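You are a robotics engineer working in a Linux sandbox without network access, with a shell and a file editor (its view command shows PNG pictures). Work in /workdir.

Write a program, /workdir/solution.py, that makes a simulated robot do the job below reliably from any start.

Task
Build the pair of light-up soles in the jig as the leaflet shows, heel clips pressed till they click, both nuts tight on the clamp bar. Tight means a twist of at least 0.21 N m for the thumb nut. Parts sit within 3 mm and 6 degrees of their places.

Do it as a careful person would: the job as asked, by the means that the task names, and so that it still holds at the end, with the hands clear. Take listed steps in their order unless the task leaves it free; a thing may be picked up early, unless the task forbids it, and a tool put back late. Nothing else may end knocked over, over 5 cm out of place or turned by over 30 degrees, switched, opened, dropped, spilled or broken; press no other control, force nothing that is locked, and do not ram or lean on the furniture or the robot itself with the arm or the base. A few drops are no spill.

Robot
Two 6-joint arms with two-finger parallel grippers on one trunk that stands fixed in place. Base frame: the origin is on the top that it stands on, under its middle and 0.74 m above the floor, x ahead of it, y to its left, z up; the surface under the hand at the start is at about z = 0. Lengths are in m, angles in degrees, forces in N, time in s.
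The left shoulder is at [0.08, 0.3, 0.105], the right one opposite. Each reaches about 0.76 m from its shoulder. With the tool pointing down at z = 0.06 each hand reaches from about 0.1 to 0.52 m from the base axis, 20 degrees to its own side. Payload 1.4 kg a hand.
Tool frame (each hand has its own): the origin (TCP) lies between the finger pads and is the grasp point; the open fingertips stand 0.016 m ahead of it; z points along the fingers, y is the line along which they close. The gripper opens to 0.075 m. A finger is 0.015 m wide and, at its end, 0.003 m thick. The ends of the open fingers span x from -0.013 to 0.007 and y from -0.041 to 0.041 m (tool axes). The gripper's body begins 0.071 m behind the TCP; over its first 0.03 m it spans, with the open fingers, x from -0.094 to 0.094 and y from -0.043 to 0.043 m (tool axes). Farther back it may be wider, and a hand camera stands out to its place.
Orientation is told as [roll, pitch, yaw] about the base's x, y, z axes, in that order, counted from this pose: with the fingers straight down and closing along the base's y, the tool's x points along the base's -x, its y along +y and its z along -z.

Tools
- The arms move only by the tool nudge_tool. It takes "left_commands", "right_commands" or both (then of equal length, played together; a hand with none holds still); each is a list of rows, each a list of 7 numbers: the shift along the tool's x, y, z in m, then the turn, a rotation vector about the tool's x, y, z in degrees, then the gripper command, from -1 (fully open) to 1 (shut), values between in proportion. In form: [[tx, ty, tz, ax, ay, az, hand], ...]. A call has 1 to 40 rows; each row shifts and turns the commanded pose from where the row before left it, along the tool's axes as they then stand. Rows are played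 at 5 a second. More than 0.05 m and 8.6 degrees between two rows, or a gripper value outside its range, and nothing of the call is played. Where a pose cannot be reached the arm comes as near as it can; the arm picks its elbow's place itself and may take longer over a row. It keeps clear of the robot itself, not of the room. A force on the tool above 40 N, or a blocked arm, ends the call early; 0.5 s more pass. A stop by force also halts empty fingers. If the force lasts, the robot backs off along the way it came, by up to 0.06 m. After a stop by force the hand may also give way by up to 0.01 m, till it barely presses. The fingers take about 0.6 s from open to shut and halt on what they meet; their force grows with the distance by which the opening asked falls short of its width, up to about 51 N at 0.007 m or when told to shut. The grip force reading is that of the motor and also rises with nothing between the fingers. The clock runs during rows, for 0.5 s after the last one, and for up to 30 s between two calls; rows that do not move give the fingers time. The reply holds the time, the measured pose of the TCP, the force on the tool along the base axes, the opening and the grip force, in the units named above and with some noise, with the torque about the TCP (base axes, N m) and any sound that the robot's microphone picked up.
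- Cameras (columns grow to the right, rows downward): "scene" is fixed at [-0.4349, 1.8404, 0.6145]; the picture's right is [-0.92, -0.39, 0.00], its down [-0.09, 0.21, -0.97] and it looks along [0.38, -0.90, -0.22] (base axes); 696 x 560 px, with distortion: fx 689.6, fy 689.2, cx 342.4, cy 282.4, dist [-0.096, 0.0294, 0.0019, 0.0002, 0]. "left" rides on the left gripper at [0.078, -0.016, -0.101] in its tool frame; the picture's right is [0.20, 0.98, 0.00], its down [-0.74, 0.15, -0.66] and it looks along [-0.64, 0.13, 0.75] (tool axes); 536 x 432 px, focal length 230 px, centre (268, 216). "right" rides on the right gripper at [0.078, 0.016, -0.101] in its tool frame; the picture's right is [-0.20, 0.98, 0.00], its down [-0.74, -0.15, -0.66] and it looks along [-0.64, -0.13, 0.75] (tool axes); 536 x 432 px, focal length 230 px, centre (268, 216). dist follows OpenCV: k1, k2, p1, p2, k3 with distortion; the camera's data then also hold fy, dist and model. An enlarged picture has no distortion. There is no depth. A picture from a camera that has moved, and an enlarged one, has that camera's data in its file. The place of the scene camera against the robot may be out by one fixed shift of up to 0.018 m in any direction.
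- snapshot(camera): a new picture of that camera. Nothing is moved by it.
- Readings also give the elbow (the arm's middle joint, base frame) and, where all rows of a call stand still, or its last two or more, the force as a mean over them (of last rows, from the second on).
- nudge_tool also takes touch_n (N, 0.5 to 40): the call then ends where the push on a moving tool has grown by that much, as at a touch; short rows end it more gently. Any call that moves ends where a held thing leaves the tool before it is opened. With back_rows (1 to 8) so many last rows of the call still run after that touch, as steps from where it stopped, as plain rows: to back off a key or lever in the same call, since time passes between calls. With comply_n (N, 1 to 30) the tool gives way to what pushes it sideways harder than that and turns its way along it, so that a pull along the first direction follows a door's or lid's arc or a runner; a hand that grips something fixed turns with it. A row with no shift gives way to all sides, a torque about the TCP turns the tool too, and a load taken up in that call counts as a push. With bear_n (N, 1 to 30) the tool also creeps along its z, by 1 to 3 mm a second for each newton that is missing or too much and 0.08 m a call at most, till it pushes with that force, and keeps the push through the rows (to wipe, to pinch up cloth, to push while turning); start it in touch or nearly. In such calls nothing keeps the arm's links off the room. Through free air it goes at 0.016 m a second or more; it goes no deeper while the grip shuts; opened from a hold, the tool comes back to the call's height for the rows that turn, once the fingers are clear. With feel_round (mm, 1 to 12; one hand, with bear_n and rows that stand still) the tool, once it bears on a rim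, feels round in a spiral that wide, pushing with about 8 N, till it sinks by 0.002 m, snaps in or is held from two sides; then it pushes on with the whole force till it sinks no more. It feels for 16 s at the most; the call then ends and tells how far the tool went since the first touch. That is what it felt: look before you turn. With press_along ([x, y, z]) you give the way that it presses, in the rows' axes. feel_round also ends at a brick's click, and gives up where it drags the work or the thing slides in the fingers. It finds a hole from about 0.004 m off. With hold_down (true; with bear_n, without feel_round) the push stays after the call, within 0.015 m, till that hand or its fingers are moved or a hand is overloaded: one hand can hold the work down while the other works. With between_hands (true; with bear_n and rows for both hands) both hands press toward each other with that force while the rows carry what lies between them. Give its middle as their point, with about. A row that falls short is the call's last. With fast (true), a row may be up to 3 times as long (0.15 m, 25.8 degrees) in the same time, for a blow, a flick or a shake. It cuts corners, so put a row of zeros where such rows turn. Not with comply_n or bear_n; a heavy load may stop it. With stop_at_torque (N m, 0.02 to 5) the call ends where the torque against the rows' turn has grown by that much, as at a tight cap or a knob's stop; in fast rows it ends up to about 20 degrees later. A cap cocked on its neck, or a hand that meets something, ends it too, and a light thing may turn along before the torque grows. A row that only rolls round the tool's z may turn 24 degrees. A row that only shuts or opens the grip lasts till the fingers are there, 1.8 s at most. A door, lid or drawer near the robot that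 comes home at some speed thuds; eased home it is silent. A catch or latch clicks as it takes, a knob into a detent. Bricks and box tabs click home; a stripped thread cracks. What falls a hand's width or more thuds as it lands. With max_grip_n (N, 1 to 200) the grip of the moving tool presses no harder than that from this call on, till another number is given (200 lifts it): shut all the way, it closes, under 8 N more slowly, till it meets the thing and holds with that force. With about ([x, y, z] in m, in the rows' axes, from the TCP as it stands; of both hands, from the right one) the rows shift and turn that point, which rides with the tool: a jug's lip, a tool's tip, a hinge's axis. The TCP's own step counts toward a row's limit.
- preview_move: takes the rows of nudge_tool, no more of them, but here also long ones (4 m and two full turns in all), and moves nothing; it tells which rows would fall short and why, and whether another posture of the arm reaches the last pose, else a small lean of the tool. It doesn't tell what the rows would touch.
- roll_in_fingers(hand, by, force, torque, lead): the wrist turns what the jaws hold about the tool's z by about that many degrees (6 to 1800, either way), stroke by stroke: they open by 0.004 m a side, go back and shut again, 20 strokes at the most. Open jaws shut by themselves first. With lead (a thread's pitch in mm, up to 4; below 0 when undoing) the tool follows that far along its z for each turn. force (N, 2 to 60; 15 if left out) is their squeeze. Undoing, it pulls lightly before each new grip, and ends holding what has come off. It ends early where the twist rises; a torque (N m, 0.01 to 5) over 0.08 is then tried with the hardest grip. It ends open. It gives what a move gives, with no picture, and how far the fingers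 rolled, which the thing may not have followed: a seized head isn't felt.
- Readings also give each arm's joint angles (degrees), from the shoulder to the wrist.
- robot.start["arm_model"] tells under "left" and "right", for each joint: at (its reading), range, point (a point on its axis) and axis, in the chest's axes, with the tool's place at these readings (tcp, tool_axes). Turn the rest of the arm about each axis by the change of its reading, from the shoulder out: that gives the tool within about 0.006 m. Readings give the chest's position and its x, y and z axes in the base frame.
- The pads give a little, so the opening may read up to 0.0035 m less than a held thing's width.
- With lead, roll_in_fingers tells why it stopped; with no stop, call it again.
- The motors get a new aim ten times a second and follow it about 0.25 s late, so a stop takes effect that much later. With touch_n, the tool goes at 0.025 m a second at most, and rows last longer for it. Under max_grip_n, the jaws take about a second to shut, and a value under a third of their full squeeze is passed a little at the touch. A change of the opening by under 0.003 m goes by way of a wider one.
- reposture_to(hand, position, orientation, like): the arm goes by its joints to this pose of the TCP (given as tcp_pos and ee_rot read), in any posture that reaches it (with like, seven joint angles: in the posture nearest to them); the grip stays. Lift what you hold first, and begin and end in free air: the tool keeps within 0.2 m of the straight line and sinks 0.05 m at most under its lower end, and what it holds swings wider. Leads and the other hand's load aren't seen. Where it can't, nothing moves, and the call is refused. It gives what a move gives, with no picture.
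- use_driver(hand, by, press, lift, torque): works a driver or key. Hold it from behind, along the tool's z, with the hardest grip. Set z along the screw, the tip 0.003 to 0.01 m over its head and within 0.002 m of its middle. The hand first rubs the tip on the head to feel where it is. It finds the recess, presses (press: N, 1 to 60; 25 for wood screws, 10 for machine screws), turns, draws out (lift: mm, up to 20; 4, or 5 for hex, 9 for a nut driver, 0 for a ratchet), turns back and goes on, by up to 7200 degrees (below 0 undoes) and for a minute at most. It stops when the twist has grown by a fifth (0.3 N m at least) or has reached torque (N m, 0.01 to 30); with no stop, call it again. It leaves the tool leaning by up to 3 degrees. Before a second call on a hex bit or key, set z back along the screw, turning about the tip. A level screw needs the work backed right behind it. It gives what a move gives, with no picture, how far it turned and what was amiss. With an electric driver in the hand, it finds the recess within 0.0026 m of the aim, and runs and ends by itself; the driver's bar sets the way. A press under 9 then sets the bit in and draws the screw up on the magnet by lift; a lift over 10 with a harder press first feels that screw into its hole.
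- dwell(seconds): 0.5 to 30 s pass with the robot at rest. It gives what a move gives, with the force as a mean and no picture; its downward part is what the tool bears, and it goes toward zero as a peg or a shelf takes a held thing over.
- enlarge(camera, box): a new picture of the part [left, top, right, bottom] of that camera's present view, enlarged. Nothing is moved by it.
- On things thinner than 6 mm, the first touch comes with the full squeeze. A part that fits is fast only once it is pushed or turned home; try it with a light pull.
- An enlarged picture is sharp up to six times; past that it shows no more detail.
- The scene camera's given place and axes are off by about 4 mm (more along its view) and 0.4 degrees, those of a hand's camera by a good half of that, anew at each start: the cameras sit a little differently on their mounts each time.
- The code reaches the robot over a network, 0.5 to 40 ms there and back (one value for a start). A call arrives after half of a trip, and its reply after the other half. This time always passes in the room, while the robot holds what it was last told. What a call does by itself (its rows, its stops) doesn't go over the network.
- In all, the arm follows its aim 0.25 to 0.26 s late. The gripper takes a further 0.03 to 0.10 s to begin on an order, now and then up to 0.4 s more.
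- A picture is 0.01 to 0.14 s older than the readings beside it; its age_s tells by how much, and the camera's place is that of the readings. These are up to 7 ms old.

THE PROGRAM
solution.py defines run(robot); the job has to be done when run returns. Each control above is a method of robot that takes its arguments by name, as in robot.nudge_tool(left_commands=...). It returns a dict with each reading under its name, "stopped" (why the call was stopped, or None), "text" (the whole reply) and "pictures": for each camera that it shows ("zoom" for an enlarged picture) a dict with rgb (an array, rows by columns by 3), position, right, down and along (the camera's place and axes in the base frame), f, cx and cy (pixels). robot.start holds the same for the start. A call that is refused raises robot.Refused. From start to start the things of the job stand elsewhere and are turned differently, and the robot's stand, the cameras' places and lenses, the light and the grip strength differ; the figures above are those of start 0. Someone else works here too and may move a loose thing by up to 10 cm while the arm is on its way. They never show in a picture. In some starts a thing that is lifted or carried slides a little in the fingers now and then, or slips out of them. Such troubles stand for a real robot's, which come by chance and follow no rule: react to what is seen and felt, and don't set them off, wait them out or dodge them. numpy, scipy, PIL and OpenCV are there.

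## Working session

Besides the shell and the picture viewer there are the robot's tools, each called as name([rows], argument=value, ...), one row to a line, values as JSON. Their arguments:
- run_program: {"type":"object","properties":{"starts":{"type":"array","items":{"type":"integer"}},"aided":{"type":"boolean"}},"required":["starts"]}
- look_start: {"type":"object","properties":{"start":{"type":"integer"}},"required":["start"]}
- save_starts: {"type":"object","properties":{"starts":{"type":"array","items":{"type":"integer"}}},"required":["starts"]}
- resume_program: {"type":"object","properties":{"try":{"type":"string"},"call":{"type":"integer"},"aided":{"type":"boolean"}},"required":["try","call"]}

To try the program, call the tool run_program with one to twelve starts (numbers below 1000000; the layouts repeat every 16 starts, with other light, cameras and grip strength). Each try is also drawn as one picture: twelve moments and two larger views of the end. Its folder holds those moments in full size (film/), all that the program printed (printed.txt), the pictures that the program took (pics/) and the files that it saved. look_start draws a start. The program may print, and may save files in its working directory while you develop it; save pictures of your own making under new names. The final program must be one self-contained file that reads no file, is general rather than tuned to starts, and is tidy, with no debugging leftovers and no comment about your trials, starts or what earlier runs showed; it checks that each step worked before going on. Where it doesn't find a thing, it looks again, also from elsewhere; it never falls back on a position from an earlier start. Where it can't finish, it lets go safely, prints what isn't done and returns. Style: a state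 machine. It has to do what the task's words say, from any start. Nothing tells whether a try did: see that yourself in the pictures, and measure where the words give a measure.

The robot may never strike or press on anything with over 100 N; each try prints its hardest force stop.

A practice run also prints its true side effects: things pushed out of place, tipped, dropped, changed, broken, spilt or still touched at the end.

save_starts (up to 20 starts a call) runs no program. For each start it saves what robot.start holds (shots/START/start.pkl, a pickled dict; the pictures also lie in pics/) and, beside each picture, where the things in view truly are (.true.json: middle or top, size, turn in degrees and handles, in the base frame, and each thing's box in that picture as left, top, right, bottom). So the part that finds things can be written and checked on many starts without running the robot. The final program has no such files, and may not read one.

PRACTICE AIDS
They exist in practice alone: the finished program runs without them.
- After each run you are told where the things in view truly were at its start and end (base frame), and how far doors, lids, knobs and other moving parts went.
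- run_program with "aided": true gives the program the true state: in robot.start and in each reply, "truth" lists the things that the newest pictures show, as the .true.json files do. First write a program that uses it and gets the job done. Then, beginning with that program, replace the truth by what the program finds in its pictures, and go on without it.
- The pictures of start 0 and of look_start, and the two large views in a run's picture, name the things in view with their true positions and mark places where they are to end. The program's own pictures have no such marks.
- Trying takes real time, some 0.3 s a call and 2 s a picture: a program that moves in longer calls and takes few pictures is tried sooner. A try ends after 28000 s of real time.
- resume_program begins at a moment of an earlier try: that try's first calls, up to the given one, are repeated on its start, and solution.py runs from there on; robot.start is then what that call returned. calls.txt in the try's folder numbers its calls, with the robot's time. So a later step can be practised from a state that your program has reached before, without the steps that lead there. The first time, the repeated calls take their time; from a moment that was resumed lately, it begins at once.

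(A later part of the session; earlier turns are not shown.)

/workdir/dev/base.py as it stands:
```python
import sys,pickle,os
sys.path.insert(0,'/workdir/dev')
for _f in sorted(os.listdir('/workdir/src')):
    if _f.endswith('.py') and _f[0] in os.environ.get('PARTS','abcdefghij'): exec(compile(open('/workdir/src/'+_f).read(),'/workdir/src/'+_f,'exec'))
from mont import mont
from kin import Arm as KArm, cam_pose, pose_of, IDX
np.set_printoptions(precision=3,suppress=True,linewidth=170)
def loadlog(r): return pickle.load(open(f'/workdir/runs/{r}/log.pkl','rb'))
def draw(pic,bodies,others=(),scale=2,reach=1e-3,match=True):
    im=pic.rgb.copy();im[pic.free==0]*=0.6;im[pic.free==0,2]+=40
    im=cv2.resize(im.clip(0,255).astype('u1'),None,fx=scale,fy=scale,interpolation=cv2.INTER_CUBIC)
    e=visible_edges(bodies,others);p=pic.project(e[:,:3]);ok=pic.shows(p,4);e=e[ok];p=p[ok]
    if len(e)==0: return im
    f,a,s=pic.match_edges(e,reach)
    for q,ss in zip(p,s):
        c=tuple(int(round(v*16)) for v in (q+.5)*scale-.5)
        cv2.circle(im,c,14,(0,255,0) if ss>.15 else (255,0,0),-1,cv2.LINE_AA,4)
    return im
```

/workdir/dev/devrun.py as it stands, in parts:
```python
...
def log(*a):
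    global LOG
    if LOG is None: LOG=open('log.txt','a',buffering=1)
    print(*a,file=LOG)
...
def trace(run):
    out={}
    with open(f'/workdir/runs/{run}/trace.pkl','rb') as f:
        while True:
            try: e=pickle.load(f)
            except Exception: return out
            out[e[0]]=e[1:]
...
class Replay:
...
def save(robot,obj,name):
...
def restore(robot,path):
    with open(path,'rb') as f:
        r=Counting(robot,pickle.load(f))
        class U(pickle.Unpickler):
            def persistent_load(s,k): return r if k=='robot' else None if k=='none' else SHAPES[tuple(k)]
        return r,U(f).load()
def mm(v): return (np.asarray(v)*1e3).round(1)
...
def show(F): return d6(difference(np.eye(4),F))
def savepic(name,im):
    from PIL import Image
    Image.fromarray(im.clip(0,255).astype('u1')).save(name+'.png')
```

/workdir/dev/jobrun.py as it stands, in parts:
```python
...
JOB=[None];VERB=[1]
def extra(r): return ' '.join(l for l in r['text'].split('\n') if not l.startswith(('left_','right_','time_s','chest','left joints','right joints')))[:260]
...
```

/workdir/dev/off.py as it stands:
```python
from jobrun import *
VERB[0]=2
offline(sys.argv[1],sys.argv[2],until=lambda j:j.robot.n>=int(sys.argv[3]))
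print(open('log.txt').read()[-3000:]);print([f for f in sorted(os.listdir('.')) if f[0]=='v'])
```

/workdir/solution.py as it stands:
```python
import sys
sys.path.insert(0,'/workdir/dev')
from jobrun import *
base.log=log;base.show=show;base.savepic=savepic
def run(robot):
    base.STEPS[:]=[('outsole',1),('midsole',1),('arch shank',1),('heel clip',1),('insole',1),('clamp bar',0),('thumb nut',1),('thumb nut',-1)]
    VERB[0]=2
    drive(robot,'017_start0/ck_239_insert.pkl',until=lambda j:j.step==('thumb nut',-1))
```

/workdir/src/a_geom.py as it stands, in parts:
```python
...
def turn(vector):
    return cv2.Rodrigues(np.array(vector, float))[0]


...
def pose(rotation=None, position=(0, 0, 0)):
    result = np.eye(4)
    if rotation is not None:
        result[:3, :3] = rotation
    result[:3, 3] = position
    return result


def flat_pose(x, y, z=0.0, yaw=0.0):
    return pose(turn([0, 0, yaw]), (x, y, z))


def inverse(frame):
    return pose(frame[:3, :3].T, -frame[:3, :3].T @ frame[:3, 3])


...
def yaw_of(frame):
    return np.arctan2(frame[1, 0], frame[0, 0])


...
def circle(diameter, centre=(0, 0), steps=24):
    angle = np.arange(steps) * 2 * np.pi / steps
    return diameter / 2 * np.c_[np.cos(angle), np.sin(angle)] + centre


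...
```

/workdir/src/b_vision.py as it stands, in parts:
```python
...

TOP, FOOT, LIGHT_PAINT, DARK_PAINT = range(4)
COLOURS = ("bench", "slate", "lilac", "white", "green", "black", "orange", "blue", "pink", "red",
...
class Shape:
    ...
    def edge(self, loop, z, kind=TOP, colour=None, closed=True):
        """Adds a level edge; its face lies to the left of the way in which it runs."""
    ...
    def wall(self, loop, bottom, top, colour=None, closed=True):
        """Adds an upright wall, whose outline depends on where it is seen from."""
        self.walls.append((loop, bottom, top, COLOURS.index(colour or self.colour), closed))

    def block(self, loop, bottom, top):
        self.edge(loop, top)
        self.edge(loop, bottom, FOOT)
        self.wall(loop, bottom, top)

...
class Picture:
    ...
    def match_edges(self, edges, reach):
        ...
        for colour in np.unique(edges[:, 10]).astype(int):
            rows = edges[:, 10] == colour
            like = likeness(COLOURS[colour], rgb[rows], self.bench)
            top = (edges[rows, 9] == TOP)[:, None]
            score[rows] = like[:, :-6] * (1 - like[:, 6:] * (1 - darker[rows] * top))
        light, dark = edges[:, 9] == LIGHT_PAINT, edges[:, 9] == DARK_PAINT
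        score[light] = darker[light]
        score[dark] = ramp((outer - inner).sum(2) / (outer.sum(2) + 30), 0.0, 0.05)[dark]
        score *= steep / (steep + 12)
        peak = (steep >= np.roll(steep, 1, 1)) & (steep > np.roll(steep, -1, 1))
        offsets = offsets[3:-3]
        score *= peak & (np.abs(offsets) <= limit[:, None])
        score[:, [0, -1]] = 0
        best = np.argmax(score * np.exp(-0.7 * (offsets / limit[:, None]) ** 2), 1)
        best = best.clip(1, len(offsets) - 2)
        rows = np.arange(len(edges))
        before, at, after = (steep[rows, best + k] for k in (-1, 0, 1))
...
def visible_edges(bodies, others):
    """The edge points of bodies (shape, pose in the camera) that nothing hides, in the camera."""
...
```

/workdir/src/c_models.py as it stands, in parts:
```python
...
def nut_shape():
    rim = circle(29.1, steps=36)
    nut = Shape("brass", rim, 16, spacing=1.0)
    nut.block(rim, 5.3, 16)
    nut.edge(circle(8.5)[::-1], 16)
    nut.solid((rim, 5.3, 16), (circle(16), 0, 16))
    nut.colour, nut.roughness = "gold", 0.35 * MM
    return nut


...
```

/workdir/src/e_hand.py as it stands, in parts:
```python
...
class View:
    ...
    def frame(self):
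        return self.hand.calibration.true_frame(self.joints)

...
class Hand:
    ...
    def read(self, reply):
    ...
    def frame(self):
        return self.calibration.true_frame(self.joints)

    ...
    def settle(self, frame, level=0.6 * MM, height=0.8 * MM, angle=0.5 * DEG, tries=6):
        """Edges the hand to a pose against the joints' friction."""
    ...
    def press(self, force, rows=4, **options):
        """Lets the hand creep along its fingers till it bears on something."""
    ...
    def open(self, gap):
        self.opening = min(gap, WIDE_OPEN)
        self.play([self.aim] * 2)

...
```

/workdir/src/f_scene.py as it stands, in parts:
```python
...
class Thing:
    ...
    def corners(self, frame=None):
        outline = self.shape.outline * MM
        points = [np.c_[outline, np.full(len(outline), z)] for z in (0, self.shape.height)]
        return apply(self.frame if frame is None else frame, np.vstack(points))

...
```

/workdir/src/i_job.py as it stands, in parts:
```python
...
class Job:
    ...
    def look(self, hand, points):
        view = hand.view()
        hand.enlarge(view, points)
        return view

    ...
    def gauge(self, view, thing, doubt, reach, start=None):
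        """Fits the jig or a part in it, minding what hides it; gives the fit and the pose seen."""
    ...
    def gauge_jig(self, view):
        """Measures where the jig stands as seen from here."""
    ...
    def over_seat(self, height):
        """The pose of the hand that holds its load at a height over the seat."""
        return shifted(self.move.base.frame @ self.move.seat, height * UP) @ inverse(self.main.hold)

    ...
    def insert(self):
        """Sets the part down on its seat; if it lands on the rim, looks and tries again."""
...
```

View /workdir/tmp/off/v0367_load.png

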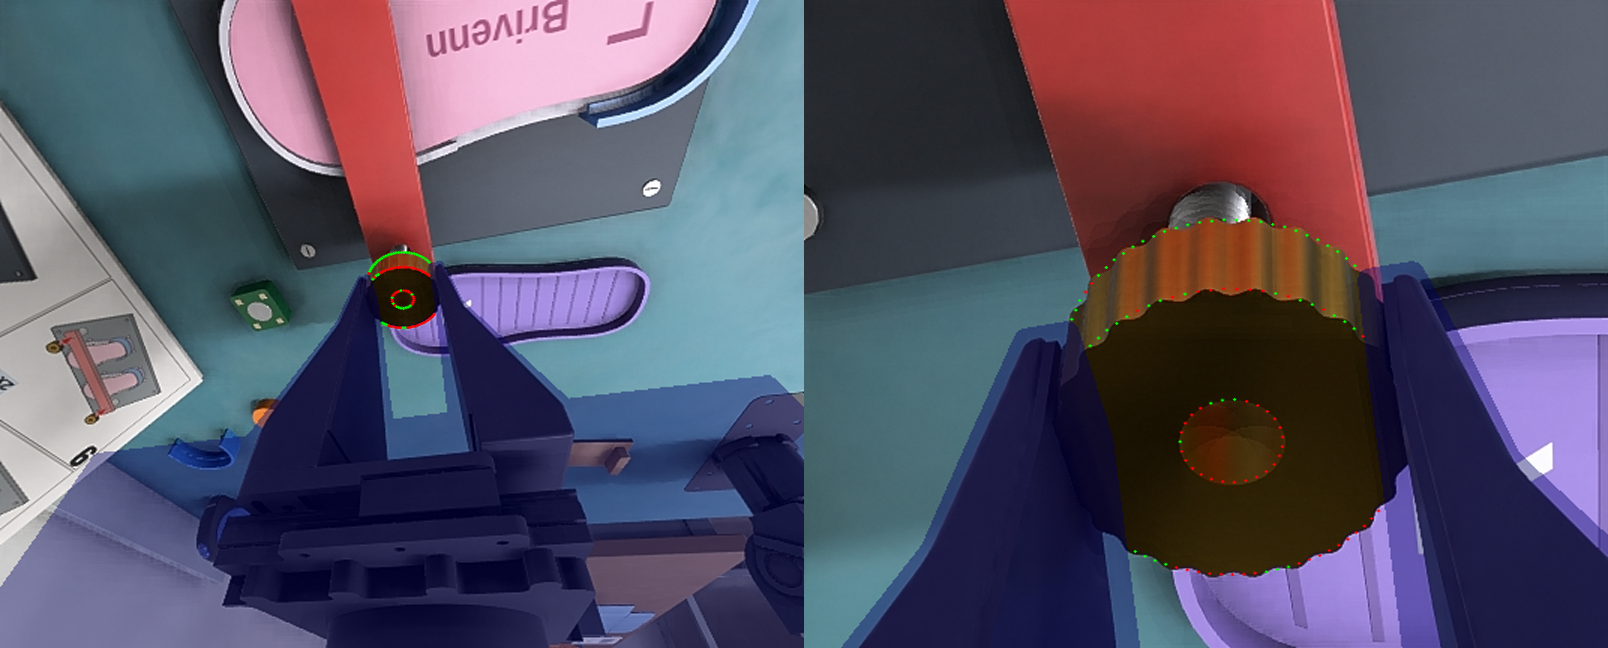

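```bash
cd /workdir; grep -n -A5 "light, dark = edges" src/b_vision.py; python - <<'E'
p='src/b_vision.py';s=open(p).read()
s=s.replace('TOP, FOOT, LIGHT_PAINT, DARK_PAINT = range(4)','TOP, FOOT, LIGHT_PAINT, DARK_PAINT, SHINY = range(5)')
s=s.replace('''        score *= steep / (steep + 12)''','''        score[edges[:, 9] == SHINY] = 1
        score *= steep / (steep + 12)''')
open(p,'w').write(s)
p='src/c_models.py';s=open(p).read()
s=s.replace('''    nut.block(rim, 5.3, 16)
    nut.edge(circle(8.5)[::-1], 16)
''','''    nut.edge(rim, 16, SHINY)
    nut.edge(circle(8.5)[::-1], 16, SHINY)
    nut.edge(rim, 5.3, FOOT)
    nut.wall(rim, 5.3, 16)
''')
open(p,'w').write(s)
E
python dev/off.py 018_start0 352_approach 356 | tail -3;python dev/off.py 018_start0 361_fit 367
sed -i "s#017_start0/ck_239_insert#018_start0/ck_361_fit#" solution.py
```

```text
247:        light, dark = edges[:, 9] == LIGHT_PAINT, edges[:, 9] == DARK_PAINT
248-        score[light] = darker[light]
249-        score[dark] = ramp((outer - inner).sum(2) / (outer.sum(2) + 30), 0.0, 0.05)[dark]
250-        score *= steep / (steep + 12)
251-        peak = (steep >= np.roll(steep, 1, 1)) & (steep > np.roll(steep, -1, 1))
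252-        offsets = offsets[3:-3]
   [356] spot n=1 sup 0.89 seen 170 step [1.54 0.63 0.94 0.12 0.12 0.69] 

['v0356_spot.png']
== fit ('outsole', -1) 
   [364] load n=1 sup 0.96 seen 106 step [ 0.2   0.14  0.95 -0.06 -0.04  0.01] 
   [364] gauge jig z1.5 sup 0.98 seen 404 step [ 0.84 -0.46  0.12  0.11 -0.11 -0.25]
        -> rel [-2.53 -0.51 36.5   3.43 -1.36  0.15]
   [367] load n=1 sup 0.97 seen 106 step [-0.22  0.03  0.3  -0.02  0.09  0.01] 
   [367] gauge jig z1.5 sup 1.00 seen 401 step [-0.18 -0.08 -0.09  0.01 -0.11 -0.02]
        -> rel [-0.78  0.74 16.42  0.62 -0.94  0.09]

['v0364_jig1.5.png', 'v0364_load.png', 'v0367_jig1.5.png', 'v0367_load.png']
```

resume_program(try="018_start0", call=361)

```text
start 0: the program ran to its end; ended at 932 s after 22 calls; force stops 0; side effects: none; picture: runs/019_start0/film.png
truly, at the start (base frame, m): lilac outsole middle [0.305, -0.354, 0.006], turned -86.0 degrees; white midsole middle [0.184, 0.166, 0.012], turned -92.0 degrees; light module middle [0.473, 0.02, 0.006], turned -175.0 degrees; arch shank middle [0.345, 0.146, 0.006], turned -118.0 degrees; gel pad middle [0.519, 0.146, 0.006], turned 153.0 degrees; pink insole middle [0.256, 0.271, 0.02], turned -98.0 degrees; lilac outsole middle [0.305, 0.054, 0.006], turned -93.0 degrees; white midsole middle [0.244, -0.461, 0.012], turned -93.0 degrees; light module middle [0.423, -0.654, 0.006], turned 19.0 degrees; arch shank middle [0.455, -0.421, 0.006], turned -66.0 degrees; gel pad middle [0.478, -0.483, 0.006], turned 105.0 degrees; pink insole middle [0.289, -0.556, 0.02], turned -90.0 degrees; clamp bar middle [0.476, -0.164, 0.006], turned -88.0 degrees; heel clip middle [0.617, 0.19, 0.01], turned -173.0 degrees; thumb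 nut middle [0.395, 0.238, 0.008], turned -64.0 degrees; heel clip middle [0.376, -0.463, 0.01], turned 93.0 degrees
truly, at the end (base frame, m): lilac outsole middle [0.33, -0.095, 0.018], turned -90.0 degrees; white midsole middle [0.329, -0.095, 0.027], turned -90.0 degrees; light module middle [0.473, 0.02, 0.006], turned -175.0 degrees; gel pad middle [0.519, 0.146, 0.006], turned 153.0 degrees; pink insole middle [0.329, -0.096, 0.038], turned -90.0 degrees; lilac outsole middle [0.305, 0.054, 0.006], turned -93.0 degrees; white midsole middle [0.244, -0.461, 0.012], turned -93.0 degrees; arch shank middle [0.455, -0.421, 0.006], turned -66.0 degrees; gel pad middle [0.478, -0.483, 0.006], turned 105.0 degrees; pink insole middle [0.289, -0.556, 0.02], turned -90.0 degrees; clamp bar middle [0.365, -0.149, 0.046], turned -90.0 degrees; heel clip middle [0.617, 0.19, 0.01], turned -173.0 degrees; thumb nut middle [0.365, -0.028, 0.066], turned -116.0 degrees; heel clip middle [0.263, -0.095, 0.038], turned -91.0 degrees; thumb nut middle [0.474, -0.34, 0.008], turned -61.0 degrees; insole rest middle [0.256, 0.27, 0.009], turned -98.0 degrees
FAILED check ('thumb nut', -1) the thumb nut in the jig does not look as it should
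```

```bash
cd /workdir/runs/019_start0; grep -vE "^(left_|chest|right_joint|right_elb|left )" log.txt | cut -c1-330 | head -70; ls ck* v* nut*|tr '\n' ' '
```

```text
== fit ('thumb nut', 1) 
   [364] load n=1 sup 0.94 seen 106 step [ 0.32  0.16  0.83 -0.06 -0.17  0.01] 
   [364] gauge jig z1.5 sup 0.97 seen 404 step [ 0.99 -0.62  0.15  0.09 -0.11 -0.24]
        -> rel [-2.84 -0.27 36.51  3.56 -1.29  0.14]
   [367] load n=1 sup 0.96 seen 107 step [-0.21 -0.05  0.27  0.01  0.14 -0.01] 
   [367] gauge jig z1.5 sup 0.98 seen 401 step [-0.58  0.04 -0.05  0.05 -0.09 -0.04]
        -> rel [ 0.15  0.89 17.47  1.82 -0.76  0.04]
== insert ('thumb nut', 1) 
   [370] settled [ 0.09  0.    0.57 -0.13  0.17 -0.15]
   [371] r {'bear_n': 4} rel [ 0.22  0.25 15.39  0.16  0.05 -0.13] F [0.7 1.4 2.9] gap 28.1 
== tighten ('thumb nut', 1) 
time_s: 702.7
right_tcp_pos: [0.3673, -0.0406, 0.0664]
right_ee_rot: [-3.2, -2.9, -66.9]
right_ft_force: [-0.8, 0.1, 0.7]
right_mean force: [0.05, -0.06, -0.25]
right_torque: [0.04, 0.01, 0.01]
right_finger_gap: 0.0748
right_grip_force: 0.0
fingers rolled: 222.0
strokes: 4
[  -0.35    2.56   -4.48   -1.45   -0.64 -154.9 ]
time_s: 769.4
right_tcp_pos: [0.3689, -0.0382, 0.0654]
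right_ee_rot: [-2.4, -3.1, -71.0]
right_ft_force: [-1.7, 0.4, -0.3]
right_mean force: [0.45, 0.05, -0.01]
right_torque: [0.0, 0.0, -0.03]
right_finger_gap: 0.0751
right_grip_force: 0.1
fingers rolled: 43.0
strokes: 2
[   2.28    0.92   -5.18   -1.27   -1.48 -158.97]
time_s: 842.3
right_tcp_pos: [0.3702, -0.0387, 0.0656]
right_ee_rot: [-1.3, -2.8, -79.7]
right_ft_force: [-0.8, -0.2, -0.5]
right_mean force: [0.08, -0.12, 0.08]
right_torque: [0.02, -0.03, 0.0]
right_finger_gap: 0.075
right_grip_force: 0.0
fingers rolled: 52.0
strokes: 3
[   2.21   -0.46   -4.35   -0.19   -2.46 -167.6 ]
time_s: 916.0
right_tcp_pos: [0.3683, -0.0401, 0.0698]
right_ee_rot: [-0.9, -2.5, -69.4]
right_ft_force: [0.0, 0.0, 0.5]
right_mean force: [0.26, 0.08, -0.15]
right_torque: [-0.02, -0.02, 0.0]
right_finger_gap: 0.0749
right_grip_force: 0.0
fingers rolled: 59.0
strokes: 3
[   0.52    1.23   -0.35   -0.23   -3.53 -157.27]
== check ('thumb nut', 1) 
   [383] gauge jig z1.5 sup 0.95 seen 407 step [-0.56  1.18 -0.19  0.06 -0.03  0.29]
   [383] gauge thumb nut z4 sup 0.66 seen 170 step [ 0.49 -0.79 -0.89  2.43  0.56 -0.16]
   [383] gauge thumb nut z0.4 sup 0.56 seen 172 step [ 0.54 -1.19 -0.04  0.01 -0.   -0.06]
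Traceback (most recent call last):
  File "/workdir/dev/jobrun.py", line 54, in drive
    job.state=job.advance() if hasattr(job,'advance') else getattr(job,job.state)()
                                                           ~~~~~~~~~~~~~~~~~~~~~~^^
  File "/workdir/src/i_job.py", line 316, in check
    self.gauge_part(view, thing)
    ~~~~~~~~~~~~~~~^^^^^^^^^^^^^
  File "/workdir/src/i_job.py", line 121, in gauge_part
    raise Trouble(f"the {thing.name} in the jig does not look as it should")
base.Trouble: the thumb nut in the jig does not look as it should

ck_367_insert.pkl ck_371_tighten.pkl ck_381_check.pkl nut372.png nut374.png nut376.png nut378.png v0364_jig1.5.png v0364_load.png v0367_jig1.5.png v0367_load.png v0383_fail.png v0383_jig1.5.png v0383_nut0.4.png v0383_nut4.png 
```

```bash
cd /workdir/runs/019_start0; python - <<'E'
import sys;sys.path.insert(0,'/workdir/dev')
from devrun import *
tr=trace('019_start0')
print(tr[372][2]['text']);print({k:v for k,v in tr[372][2].items() if not k.startswith(('left','right','text','chest'))})
from PIL import Image
a=[Image.open(f).crop((168,120,368,300)).resize((600,540),Image.BICUBIC) for f in ('nut372.png','nut378.png')]
im=Image.new('RGB',(1200+670,540))
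for i,x in enumerate(a): im.paste(x,(600*i,0))
im.paste(Image.open('v0383_nut4.png').crop((804,0,1608,648)).resize((670,540)),(1200,0))
im.save('/workdir/tmp/m.png')
E
cat calls.txt | tail -14 | cut -c1-200
```

```text
time_s: 702.7
left_tcp_pos: [0.1718, 0.4794, 0.1672]
left_ee_rot: [-0.4, -2.4, 59.7]
left_ft_force: [-0.2, 0.4, 0.2]
left_mean force: [0.17, 0.26, 0.12]
left_torque: [0.0, 0.03, -0.02]
left_finger_gap: 0.0463
left_grip_force: 0.1
left_joint angles: [-58.6, -5.1, 0.0, 99.5, 83.2, 89.6, 1.1]
left_elbow: [0.059, 0.2966, 0.369]
right_tcp_pos: [0.3673, -0.0406, 0.0664]
right_ee_rot: [-3.2, -2.9, -66.9]
right_ft_force: [-0.8, 0.1, 0.7]
right_mean force: [0.05, -0.06, -0.25]
right_torque: [0.04, 0.01, 0.01]
right_finger_gap: 0.0748
right_grip_force: 0.0
right_joint angles: [34.9, 31.0, 0.0, 77.9, 74.8, 92.2, 102.0]
right_elbow: [0.1889, -0.2075, 0.3301]
chest position: [-0.0001, 0.0001, 0.1051]
chest axes: [[1.0, 0.0, 0.0], [0.0, 1.0, 0.0], [0.0, 0.0, 1.0]]
fingers rolled: 222.0
strokes: 4
{'stopped': None, 'time_s': 702.7, 'fingers rolled': 222.0, 'strokes': 4, 'pictures': {}}
370 636.1 s nudge_tool
371 637.4 s nudge_tool
372 702.7 s roll_in_fingers
373 702.7 s snapshot
374 769.4 s roll_in_fingers
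375 769.4 s snapshot
376 842.3 s roll_in_fingers
377 842.3 s snapshot
378 916.0 s roll_in_fingers
379 916.0 s snapshot
380 924.0 s nudge_tool
381 931.7 s nudge_tool
382 931.7 s snapshot
383 931.8 s enlarge
```

View /workdir/tmp/m.png

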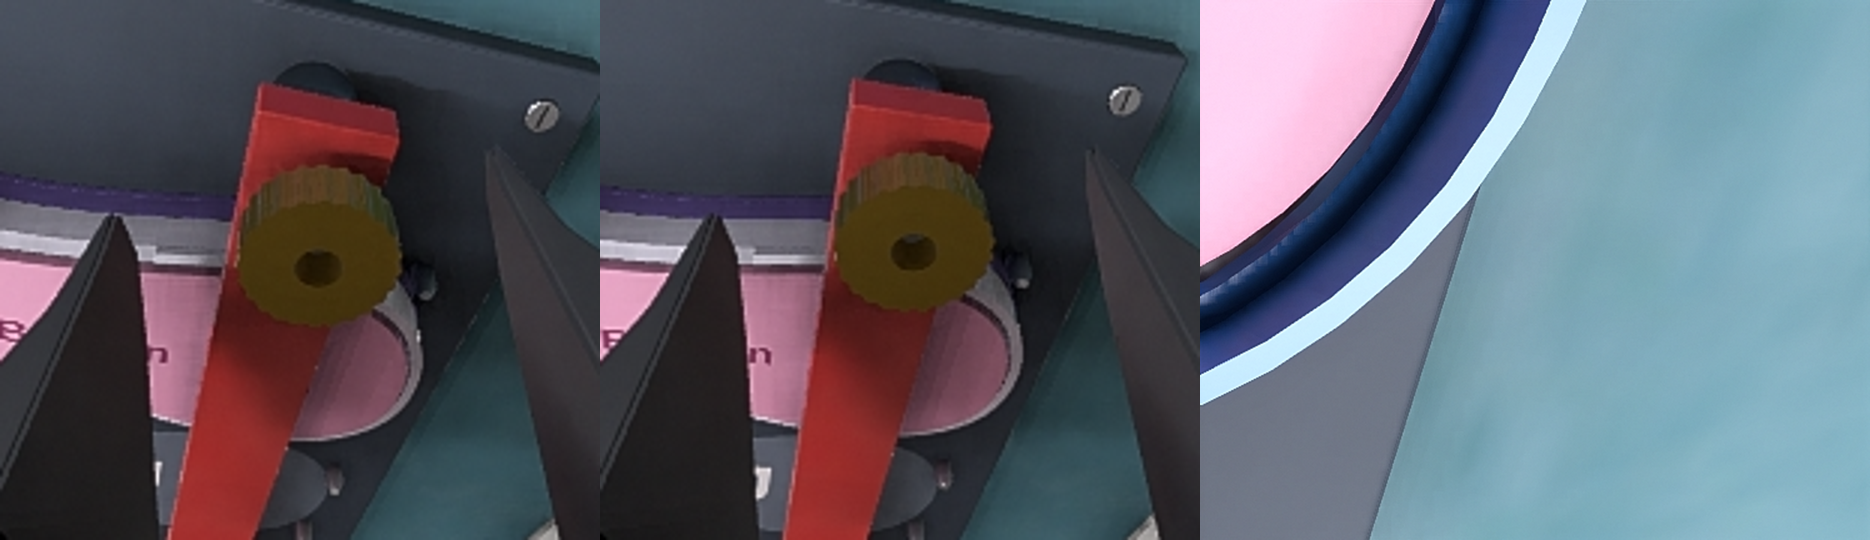

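```bash
cd /workdir; cat > solution.py <<'E'
import sys
sys.path.insert(0,'/workdir/dev')
from jobrun import *
def run(robot):
    robot,job=restore(robot,'/workdir/runs/019_start0/ck_371_tighten.pkl');JOB[0]=job
    h=job.main;log((h.linkage.limits/DEG).round(0).tolist())
    def st(tag): log(f'[{robot.n}] t={robot.t:.1f}',tag,'rel',show(inverse(job.over_seat(0))@h.frame),'j6',round(h.joints[5]/DEG),'F',h.force,'T',h.reply['right_torque'],'gap',mm(h.gap),h.reply['stopped'],extra(h.reply))
    def rows(r,**o):
        g=1-2*h.opening/WIDE_OPEN
        h.read(robot.nudge_tool(right_commands=[[0,0,z,0,0,a,g] for z,a in r],**o));h.aim=h.reading
    def roll(to,step=20,dz=0,**o):
        a=to-h.joints[5]/DEG;n=int(abs(a)/step)+1
        rows([(dz/n,a/n)]*n,**o)
    def see(tag):
        v=job.look(h,job.move.thing.corners(job.move.base.frame@job.move.seat@flat_pose(0,0,8*MM)));job.gauge_jig(v)
        t=job.move.thing;t.frame=h.frame@h.hold if h.load else t.frame
        f,fr=job.gauge(v,t,[1,1,5,1,1,1],4*MM);t.frame=fr
        log('    nut at',show(inverse(job.move.base.frame@job.move.seat)@fr),f.support)
    h.press(8);st('press8')
    roll(h.joints[5]/DEG+30,step=8,bear_n=4);st('roll')
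    roll(h.joints[5]/DEG+60,step=8,bear_n=4);st('roll')
    roll(105,step=8,bear_n=4);st('roll')
    job.move.thing.frame=h.frame@h.hold;h.load=None
    rows([(-.003,0)]);h.opening=.042;rows([(0,0)]*2);st('open');see('a')
    for k in range(10):
        roll(-105,step=23);st('back')
        t=job.move.thing;goal=job.over_seat(0);z=(inverse(job.move.base.frame@job.move.seat)@t.frame)[2,3]
        goal=pose(turn([0,0,yaw_of(h.frame)]),goal[:3,3]*[0,0,1]+(job.move.base.frame@job.move.seat)[:3,3]*[1,1,0]+[0,0,z])
        h.settle(goal,1*MM,1*MM,1*DEG,tries=3)
        h.opening=0;rows([(0,0)]*2,max_grip_n=20);st('shut')
        roll(105,step=15,dz=.0007,stop_at_torque=.12);st('roll');stop=h.reply['stopped']
        h.opening=.042;rows([(0,0)]*2);see('b')
        if stop: break
    roll(-40,step=23)
    reply=h.read(robot.roll_in_fingers(hand='right',by=120,force=20,torque=.3));h.aim=h.reading;st('rif');h.opening=WIDE_OPEN;see('c')
E
```

```text
(no output)
```

resume_program(try="019_start0", call=371)

```text
start 0: the program crashed; ended at 706 s after 48 calls; force stops 0; side effects: none; picture: runs/020_start0/film.png
truly, at the start (base frame, m): lilac outsole middle [0.305, -0.354, 0.006], turned -86.0 degrees; white midsole middle [0.184, 0.166, 0.012], turned -92.0 degrees; light module middle [0.473, 0.02, 0.006], turned -175.0 degrees; arch shank middle [0.345, 0.146, 0.006], turned -118.0 degrees; gel pad middle [0.519, 0.146, 0.006], turned 153.0 degrees; pink insole middle [0.256, 0.271, 0.02], turned -98.0 degrees; lilac outsole middle [0.305, 0.054, 0.006], turned -93.0 degrees; white midsole middle [0.244, -0.461, 0.012], turned -93.0 degrees; light module middle [0.423, -0.654, 0.006], turned 19.0 degrees; arch shank middle [0.455, -0.421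, 0.006], turned -66.0 degrees; gel pad middle [0.478, -0.483, 0.006], turned 105.0 degrees; pink insole middle [0.289, -0.556, 0.02], turned -90.0 degrees; clamp bar middle [0.476, -0.164, 0.006], turned -88.0 degrees; heel clip middle [0.617, 0.19, 0.01], turned -173.0 degrees; thumb nut middle [0.395, 0.238, 0.008], turned -64.0 degrees; heel clip middle [0.376, -0.463, 0.01], turned 93.0 degrees
truly, at the end (base frame, m): lilac outsole middle [0.33, -0.095, 0.018], turned -90.0 degrees; white midsole middle [0.329, -0.095, 0.027], turned -90.0 degrees; light module middle [0.473, 0.02, 0.006], turned -175.0 degrees; gel pad middle [0.519, 0.146, 0.006], turned 153.0 degrees; pink insole middle [0.329, -0.096, 0.038], turned -90.0 degrees; lilac outsole middle [0.305, 0.054, 0.006], turned -93.0 degrees; white midsole middle [0.244, -0.461, 0.012], turned -93.0 degrees; arch shank middle [0.455, -0.421, 0.006], turned -66.0 degrees; gel pad middle [0.478, -0.483, 0.006], turned 105.0 degrees; pink insole middle [0.289, -0.556, 0.02], turned -90.0 degrees; clamp bar middle [0.365, -0.15, 0.046], turned -90.0 degrees; heel clip middle [0.617, 0.19, 0.01], turned -173.0 degrees; thumb nut middle [0.365, -0.028, 0.064], turned -124.0 degrees; heel clip middle [0.263, -0.095, 0.038], turned -91.0 degrees; insole rest middle [0.256, 0.27, 0.009], turned -98.0 degrees; leaflet middle [0.633, -0.133, 0.133], turned -96.0 degrees
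Traceback (most recent call last):
  File "solution.py", line 32, in run
    h.opening=.042;rows([(0,0)]*2);see('b')
                                   ~~~^^^^^
  File "solution.py", line 15, in see
    v=job.look(h,job.move.thing.corners(job.move.base.frame@job.move.seat@flat_pose(0,0,8*MM)));job.gauge_jig(v)
                                                                                                ~~~~~~~~~~~~~^^^
  File "/workdir/src/i_job.py", line 111, in gauge_jig
    raise Trouble("the jig does not look as it should")
base.Trouble: the jig does not look as it should
```

```bash
cd /workdir/runs/020_start0; grep -vE "gauge jig.*sup (0.9|1.0)" log.txt | cut -c1-260; ls v*
```

```text
[[-148.0, 173.0], [-88.0, 118.0], [2.0, 175.0], [-88.0, 88.0], [2.0, 178.0], [-118.0, 118.0]]
   [372] r {'bear_n': 8} rel [-0.02  0.41 15.13  0.88 -0.24 -0.09] F [0.1 1.5 5.2] gap 28.1 
[372] t=638.7 press8 rel [ 0.32 -0.11 15.13 -0.65 -0.64 -0.09] j6 -43 F [0.1 1.5 5.2] T [0.04, 0.04, -0.01] gap 28.1 None 
[373] t=640.0 roll rel [ -0.75  -1.02   7.77  -0.86  -0.44 -29.37] j6 -16 F [2.  0.8 3.8] T [-0.02, 0.13, 0.01] gap 28.1 None 
[374] t=642.3 roll rel [  0.39   0.08   7.18  -1.32  -1.25 -89.77] j6 39 F [-0.2  0.9  3.4] T [-0.33, 0.1, 0.03] gap 28.1 None 
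[375] t=644.6 roll rel [   1.85   -0.66    6.78    0.4    -1.4  -155.8 ] j6 102 F [2.2 2.4 2.8] T [-0.22, 0.04, 0.04] gap 28.2 None 
[377] t=646.4 open rel [   0.88    0.83    6.54   -0.09   -0.77 -156.13] j6 103 F [-0.3 -0.2 -0.5] T [0.03, 0.0, 0.0] gap 42.3 None 
   [379] gauge jig z1.5 sup 0.82 seen 923 step [ 0.7  -0.54 -0.72 -0.11  0.29  0.17]
   [379] gauge thumb nut z5 sup 0.98 seen 173 step [ 0.54  0.59  0.67 -0.09  0.07  0.01]
    nut at [  -0.64    1.03    8.48    1.12    1.28 -155.95] 0.9826058636370072
[380] t=649.4 back rel [ 0.23 -0.78  2.19  0.13  0.09 51.11] j6 -93 F [1.5 2.  0.3] T [-0.04, 0.0, -0.06] gap 42.3 None 
   [383] settled [-0.54  0.75  0.69  0.28 -0.06  0.02]
[384] t=653.9 shut rel [ 1.   -0.35  9.25 -0.62 -0.24 51.24] j6 -93 F [ 0.2 -0.1 -0.4] T [0.0, 0.0, 0.01] gap 27.7 None 
[385] t=658.8 roll rel [  -0.56   -1.55    8.98   -1.02   -2.18 -146.52] j6 93 F [2.7 2.4 0.6] T [-0.17, 0.13, 0.04] gap 26.6 None 
   [388] gauge jig z1.5 sup 0.87 seen 1152 step [-0.46  0.26  0.29  0.13  0.02 -0.01]
   [388] gauge thumb nut z5 sup 0.97 seen 173 step [ 0.31  0.25 -0.54  0.02 -0.05  0.  ]
    nut at [  -0.35    0.78    7.37    1.13    1.08 -155.94] 0.9710291000703433
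[389] t=662.5 back rel [ 0.39 -2.1   7.22 -0.7   0.16 51.32] j6 -93 F [2.7 2.2 0.4] T [-0.03, 0.02, -0.07] gap 41.8 None 
   [391] settled [-0.68 -0.11 -0.81 -0.07 -0.14 -0.11]
[392] t=665.9 shut rel [ 1.64  0.13  6.71 -0.37 -0.06 51.14] j6 -93 F [-0.7  0.2  0.1] T [0.07, 0.01, -0.02] gap 28.4 None 
[393] t=670.9 roll rel [  -0.61   -0.91    6.05   -1.18   -1.76 -146.22] j6 93 F [1.5 0.7 0.6] T [-0.06, -0.05, 0.05] gap 26.7 None 
   [396] gauge thumb nut z5 sup 0.99 seen 173 step [ 0.24 -0.25 -0.86  0.08 -0.03 -0.  ]
    nut at [  -0.5     0.7     6.74    1.15    0.99 -155.96] 0.9942019545456692
[397] t=674.7 back rel [-0.15  1.12  5.82 -0.25  0.11 51.01] j6 -93 F [3.6 2.9 1.1] T [-0.02, 0.02, 0.0] gap 41.7 None 
   [400] settled [-0.03 -0.17  1.18  0.07  0.03 -0.1 ]
[401] t=679.2 shut rel [ 0.95 -0.44  8.23 -0.55  0.01 51.32] j6 -93 F [0.9 0.9 0.7] T [-0.03, 0.09, -0.04] gap 28.4 None 
[402] t=683.7 roll rel [   0.24   -0.7     7.41   -0.96   -1.21 -146.03] j6 92 F [0.5 1.  0.5] T [0.03, -0.09, 0.05] gap 28.3 None 
   [405] gauge thumb nut z5 sup 0.98 seen 173 step [-0.18 -0.07 -0.47 -0.   -0.11 -0.  ]
    nut at [  -0.71    0.53    5.72    1.03    0.85 -155.88] 0.9768271455246741
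[406] t=687.3 back rel [ 1.52 -0.46  5.26 -0.38  0.35 51.18] j6 -93 F [1.9 1.8 1.9] T [0.0, -0.01, 0.02] gap 42.5 None 
   [407] settled [ 0.51  0.44 -0.78 -0.01 -0.03 -0.2 ]
[408] t=690.1 shut rel [ 0.53 -0.24  5.86 -0.21  0.21 51.29] j6 -93 F [ 0.2 -0.8 -0.8] T [0.0, -0.03, -0.03] gap 28.1 None 
[409] t=694.2 roll rel [   0.21   -0.38    5.42   -1.08   -1.58 -146.24] j6 93 F [1.9 2.7 0.5] T [0.01, -0.06, 0.06] gap 27.8 None 
   [412] gauge thumb nut z5 sup 0.97 seen 173 step [-0.16  0.14 -0.61 -0.02 -0.16  0.  ]
    nut at [  -0.29    0.19    4.11    0.54    0.52 -156.03] 0.96534946776391
[413] t=698.0 back rel [-0.97 -1.03  3.17 -0.06  0.15 50.75] j6 -93 F [ 1.8  0.8 -0.6] T [-0.01, -0.02, -0.05] gap 42.0 None 
   [414] settled [-0.35 -0.53  0.66 -0.04  0.13  0.19]
[415] t=701.0 shut rel [ 0.56  0.08  5.89 -0.24  0.07 50.86] j6 -92 F [1.4 0.3 1.4] T [-0.06, 0.05, 0.03] gap 26.8 None 
[416] t=705.1 roll rel [  -0.25   -0.39    5.16   -1.85   -1.33 -146.11] j6 93 F [3.8 3.3 1. ] T [-0.14, 0.06, 0.05] gap 26.8 None 
   [419] gauge jig z1.5 sup 0.44 seen 434 step [3.21 1.61 0.24 0.08 0.13 0.11]
v0419_jig1.5.png
```

View /workdir/runs/020_start0/v0419_jig1.5.png

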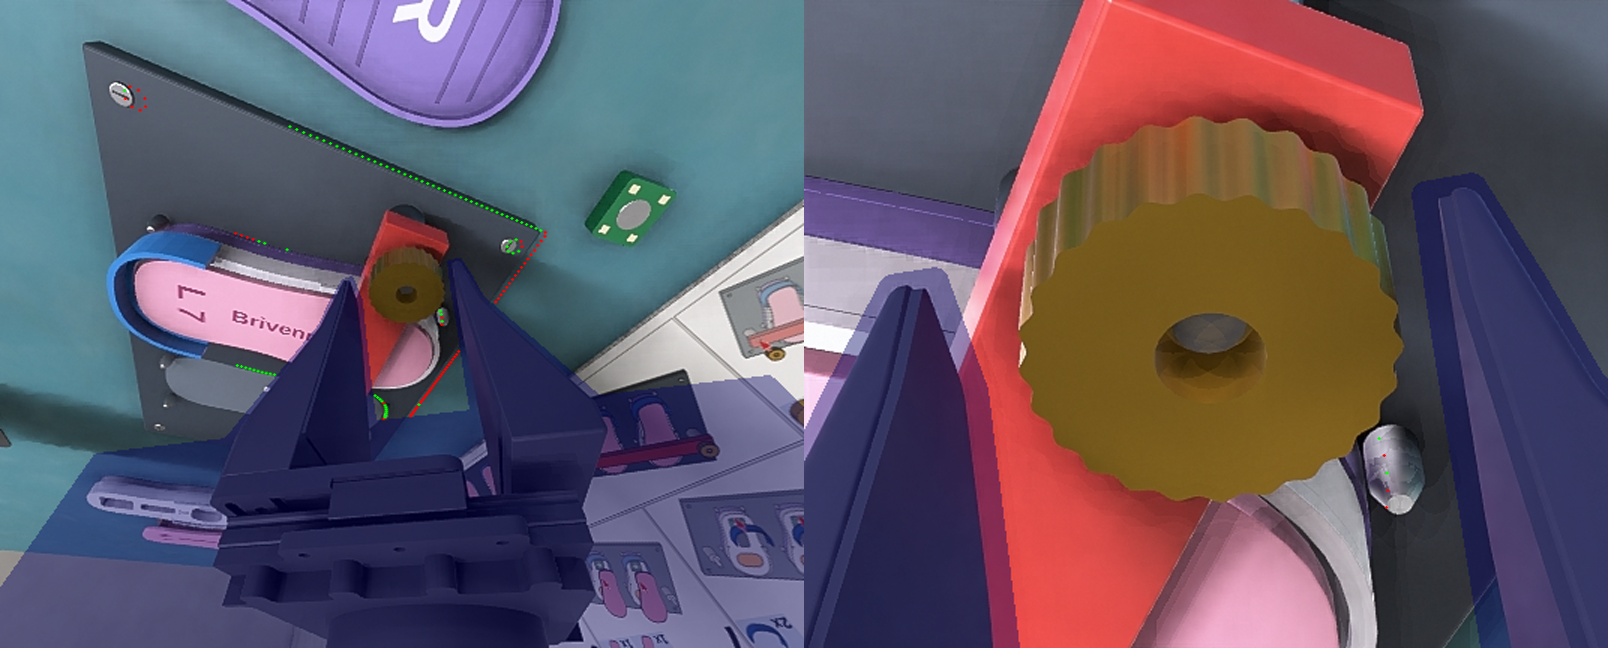

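```bash
cd /workdir; cat > dev/t_x.py <<'E'
from jobrun import *
os.chdir('/workdir/tmp/off')
robot,job=restore(Replay('020_start0',371),'/workdir/runs/019_start0/ck_371_tighten.pkl');JOB[0]=job
h=job.main;tr=trace('020_start0');h.read(tr[417][2]);robot.r.n=417;t=job.move.thing;h.load=None
t.frame=job.move.base.frame@job.move.seat@flat_pose(0,0,4*MM)
v=job.look(h,t.corners());tc=inverse(v.camera);jig=job.bench.jig
b=[(jig.shape,tc@jig.frame)];n0=len(visible_edges(b,[]));print(n0,len(jig.shape.edges))
for o in job.bench.things:
    if o is not jig: print(o.name,o.side,show(o.frame),n0-len(visible_edges(b,[(o.shape,tc@o.frame)])))
savepic('/workdir/tmp/m',draw(v.pictures[0],b,[],scale=1.5))
E
python dev/t_x.py
```

```text
831 1111
midsole 1 [342.07 -94.42  15.12   0.08  -0.2   -0.39] 116
insole 1 [341.55 -95.57  35.11   0.08  -0.2    0.13] 93
midsole -1 [ 259.95 -458.01    0.      0.      0.     -2.09] 0
outsole 1 [342.09 -93.14  12.12   0.08  -0.2    0.05] 170
outsole -1 [316.05  55.99   0.     0.     0.    -2.51] 0
thumb nut 0 [377.13 -27.22  56.63   0.13  -0.17 -29.94] 18
insole -1 [ 304.43 -554.7    18.      0.      0.      0.38] 0
thumb nut 0 [ 487.42 -337.59    0.      0.      0.     -0.31] 0
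clamp bar 0 [ 376.68 -148.78   40.66   -0.09   -0.22   90.29] 92
gel pad 0 [ 494.85 -479.93    0.      0.      0.     15.  ] 0
arch shank 0 [328.76 -95.18  23.07   0.08  -0.2   -0.48] 23
gel pad 0 [530.03 148.02   0.     0.     0.    63.83] 0
heel clip 0 [275.32 -94.76  30.28   0.08  -0.2    0.49] 30
light module 0 [ 440.9  -651.84    0.      0.      0.    109.86] 0
light module 0 [484.29  22.56   0.     0.     0.    95.58] 0
heel clip 0 [627.41 193.45   0.     0.     0.   -83.23] 0
arch shank 0 [ 470.04 -419.82    0.      0.      0.     23.65] 0
```

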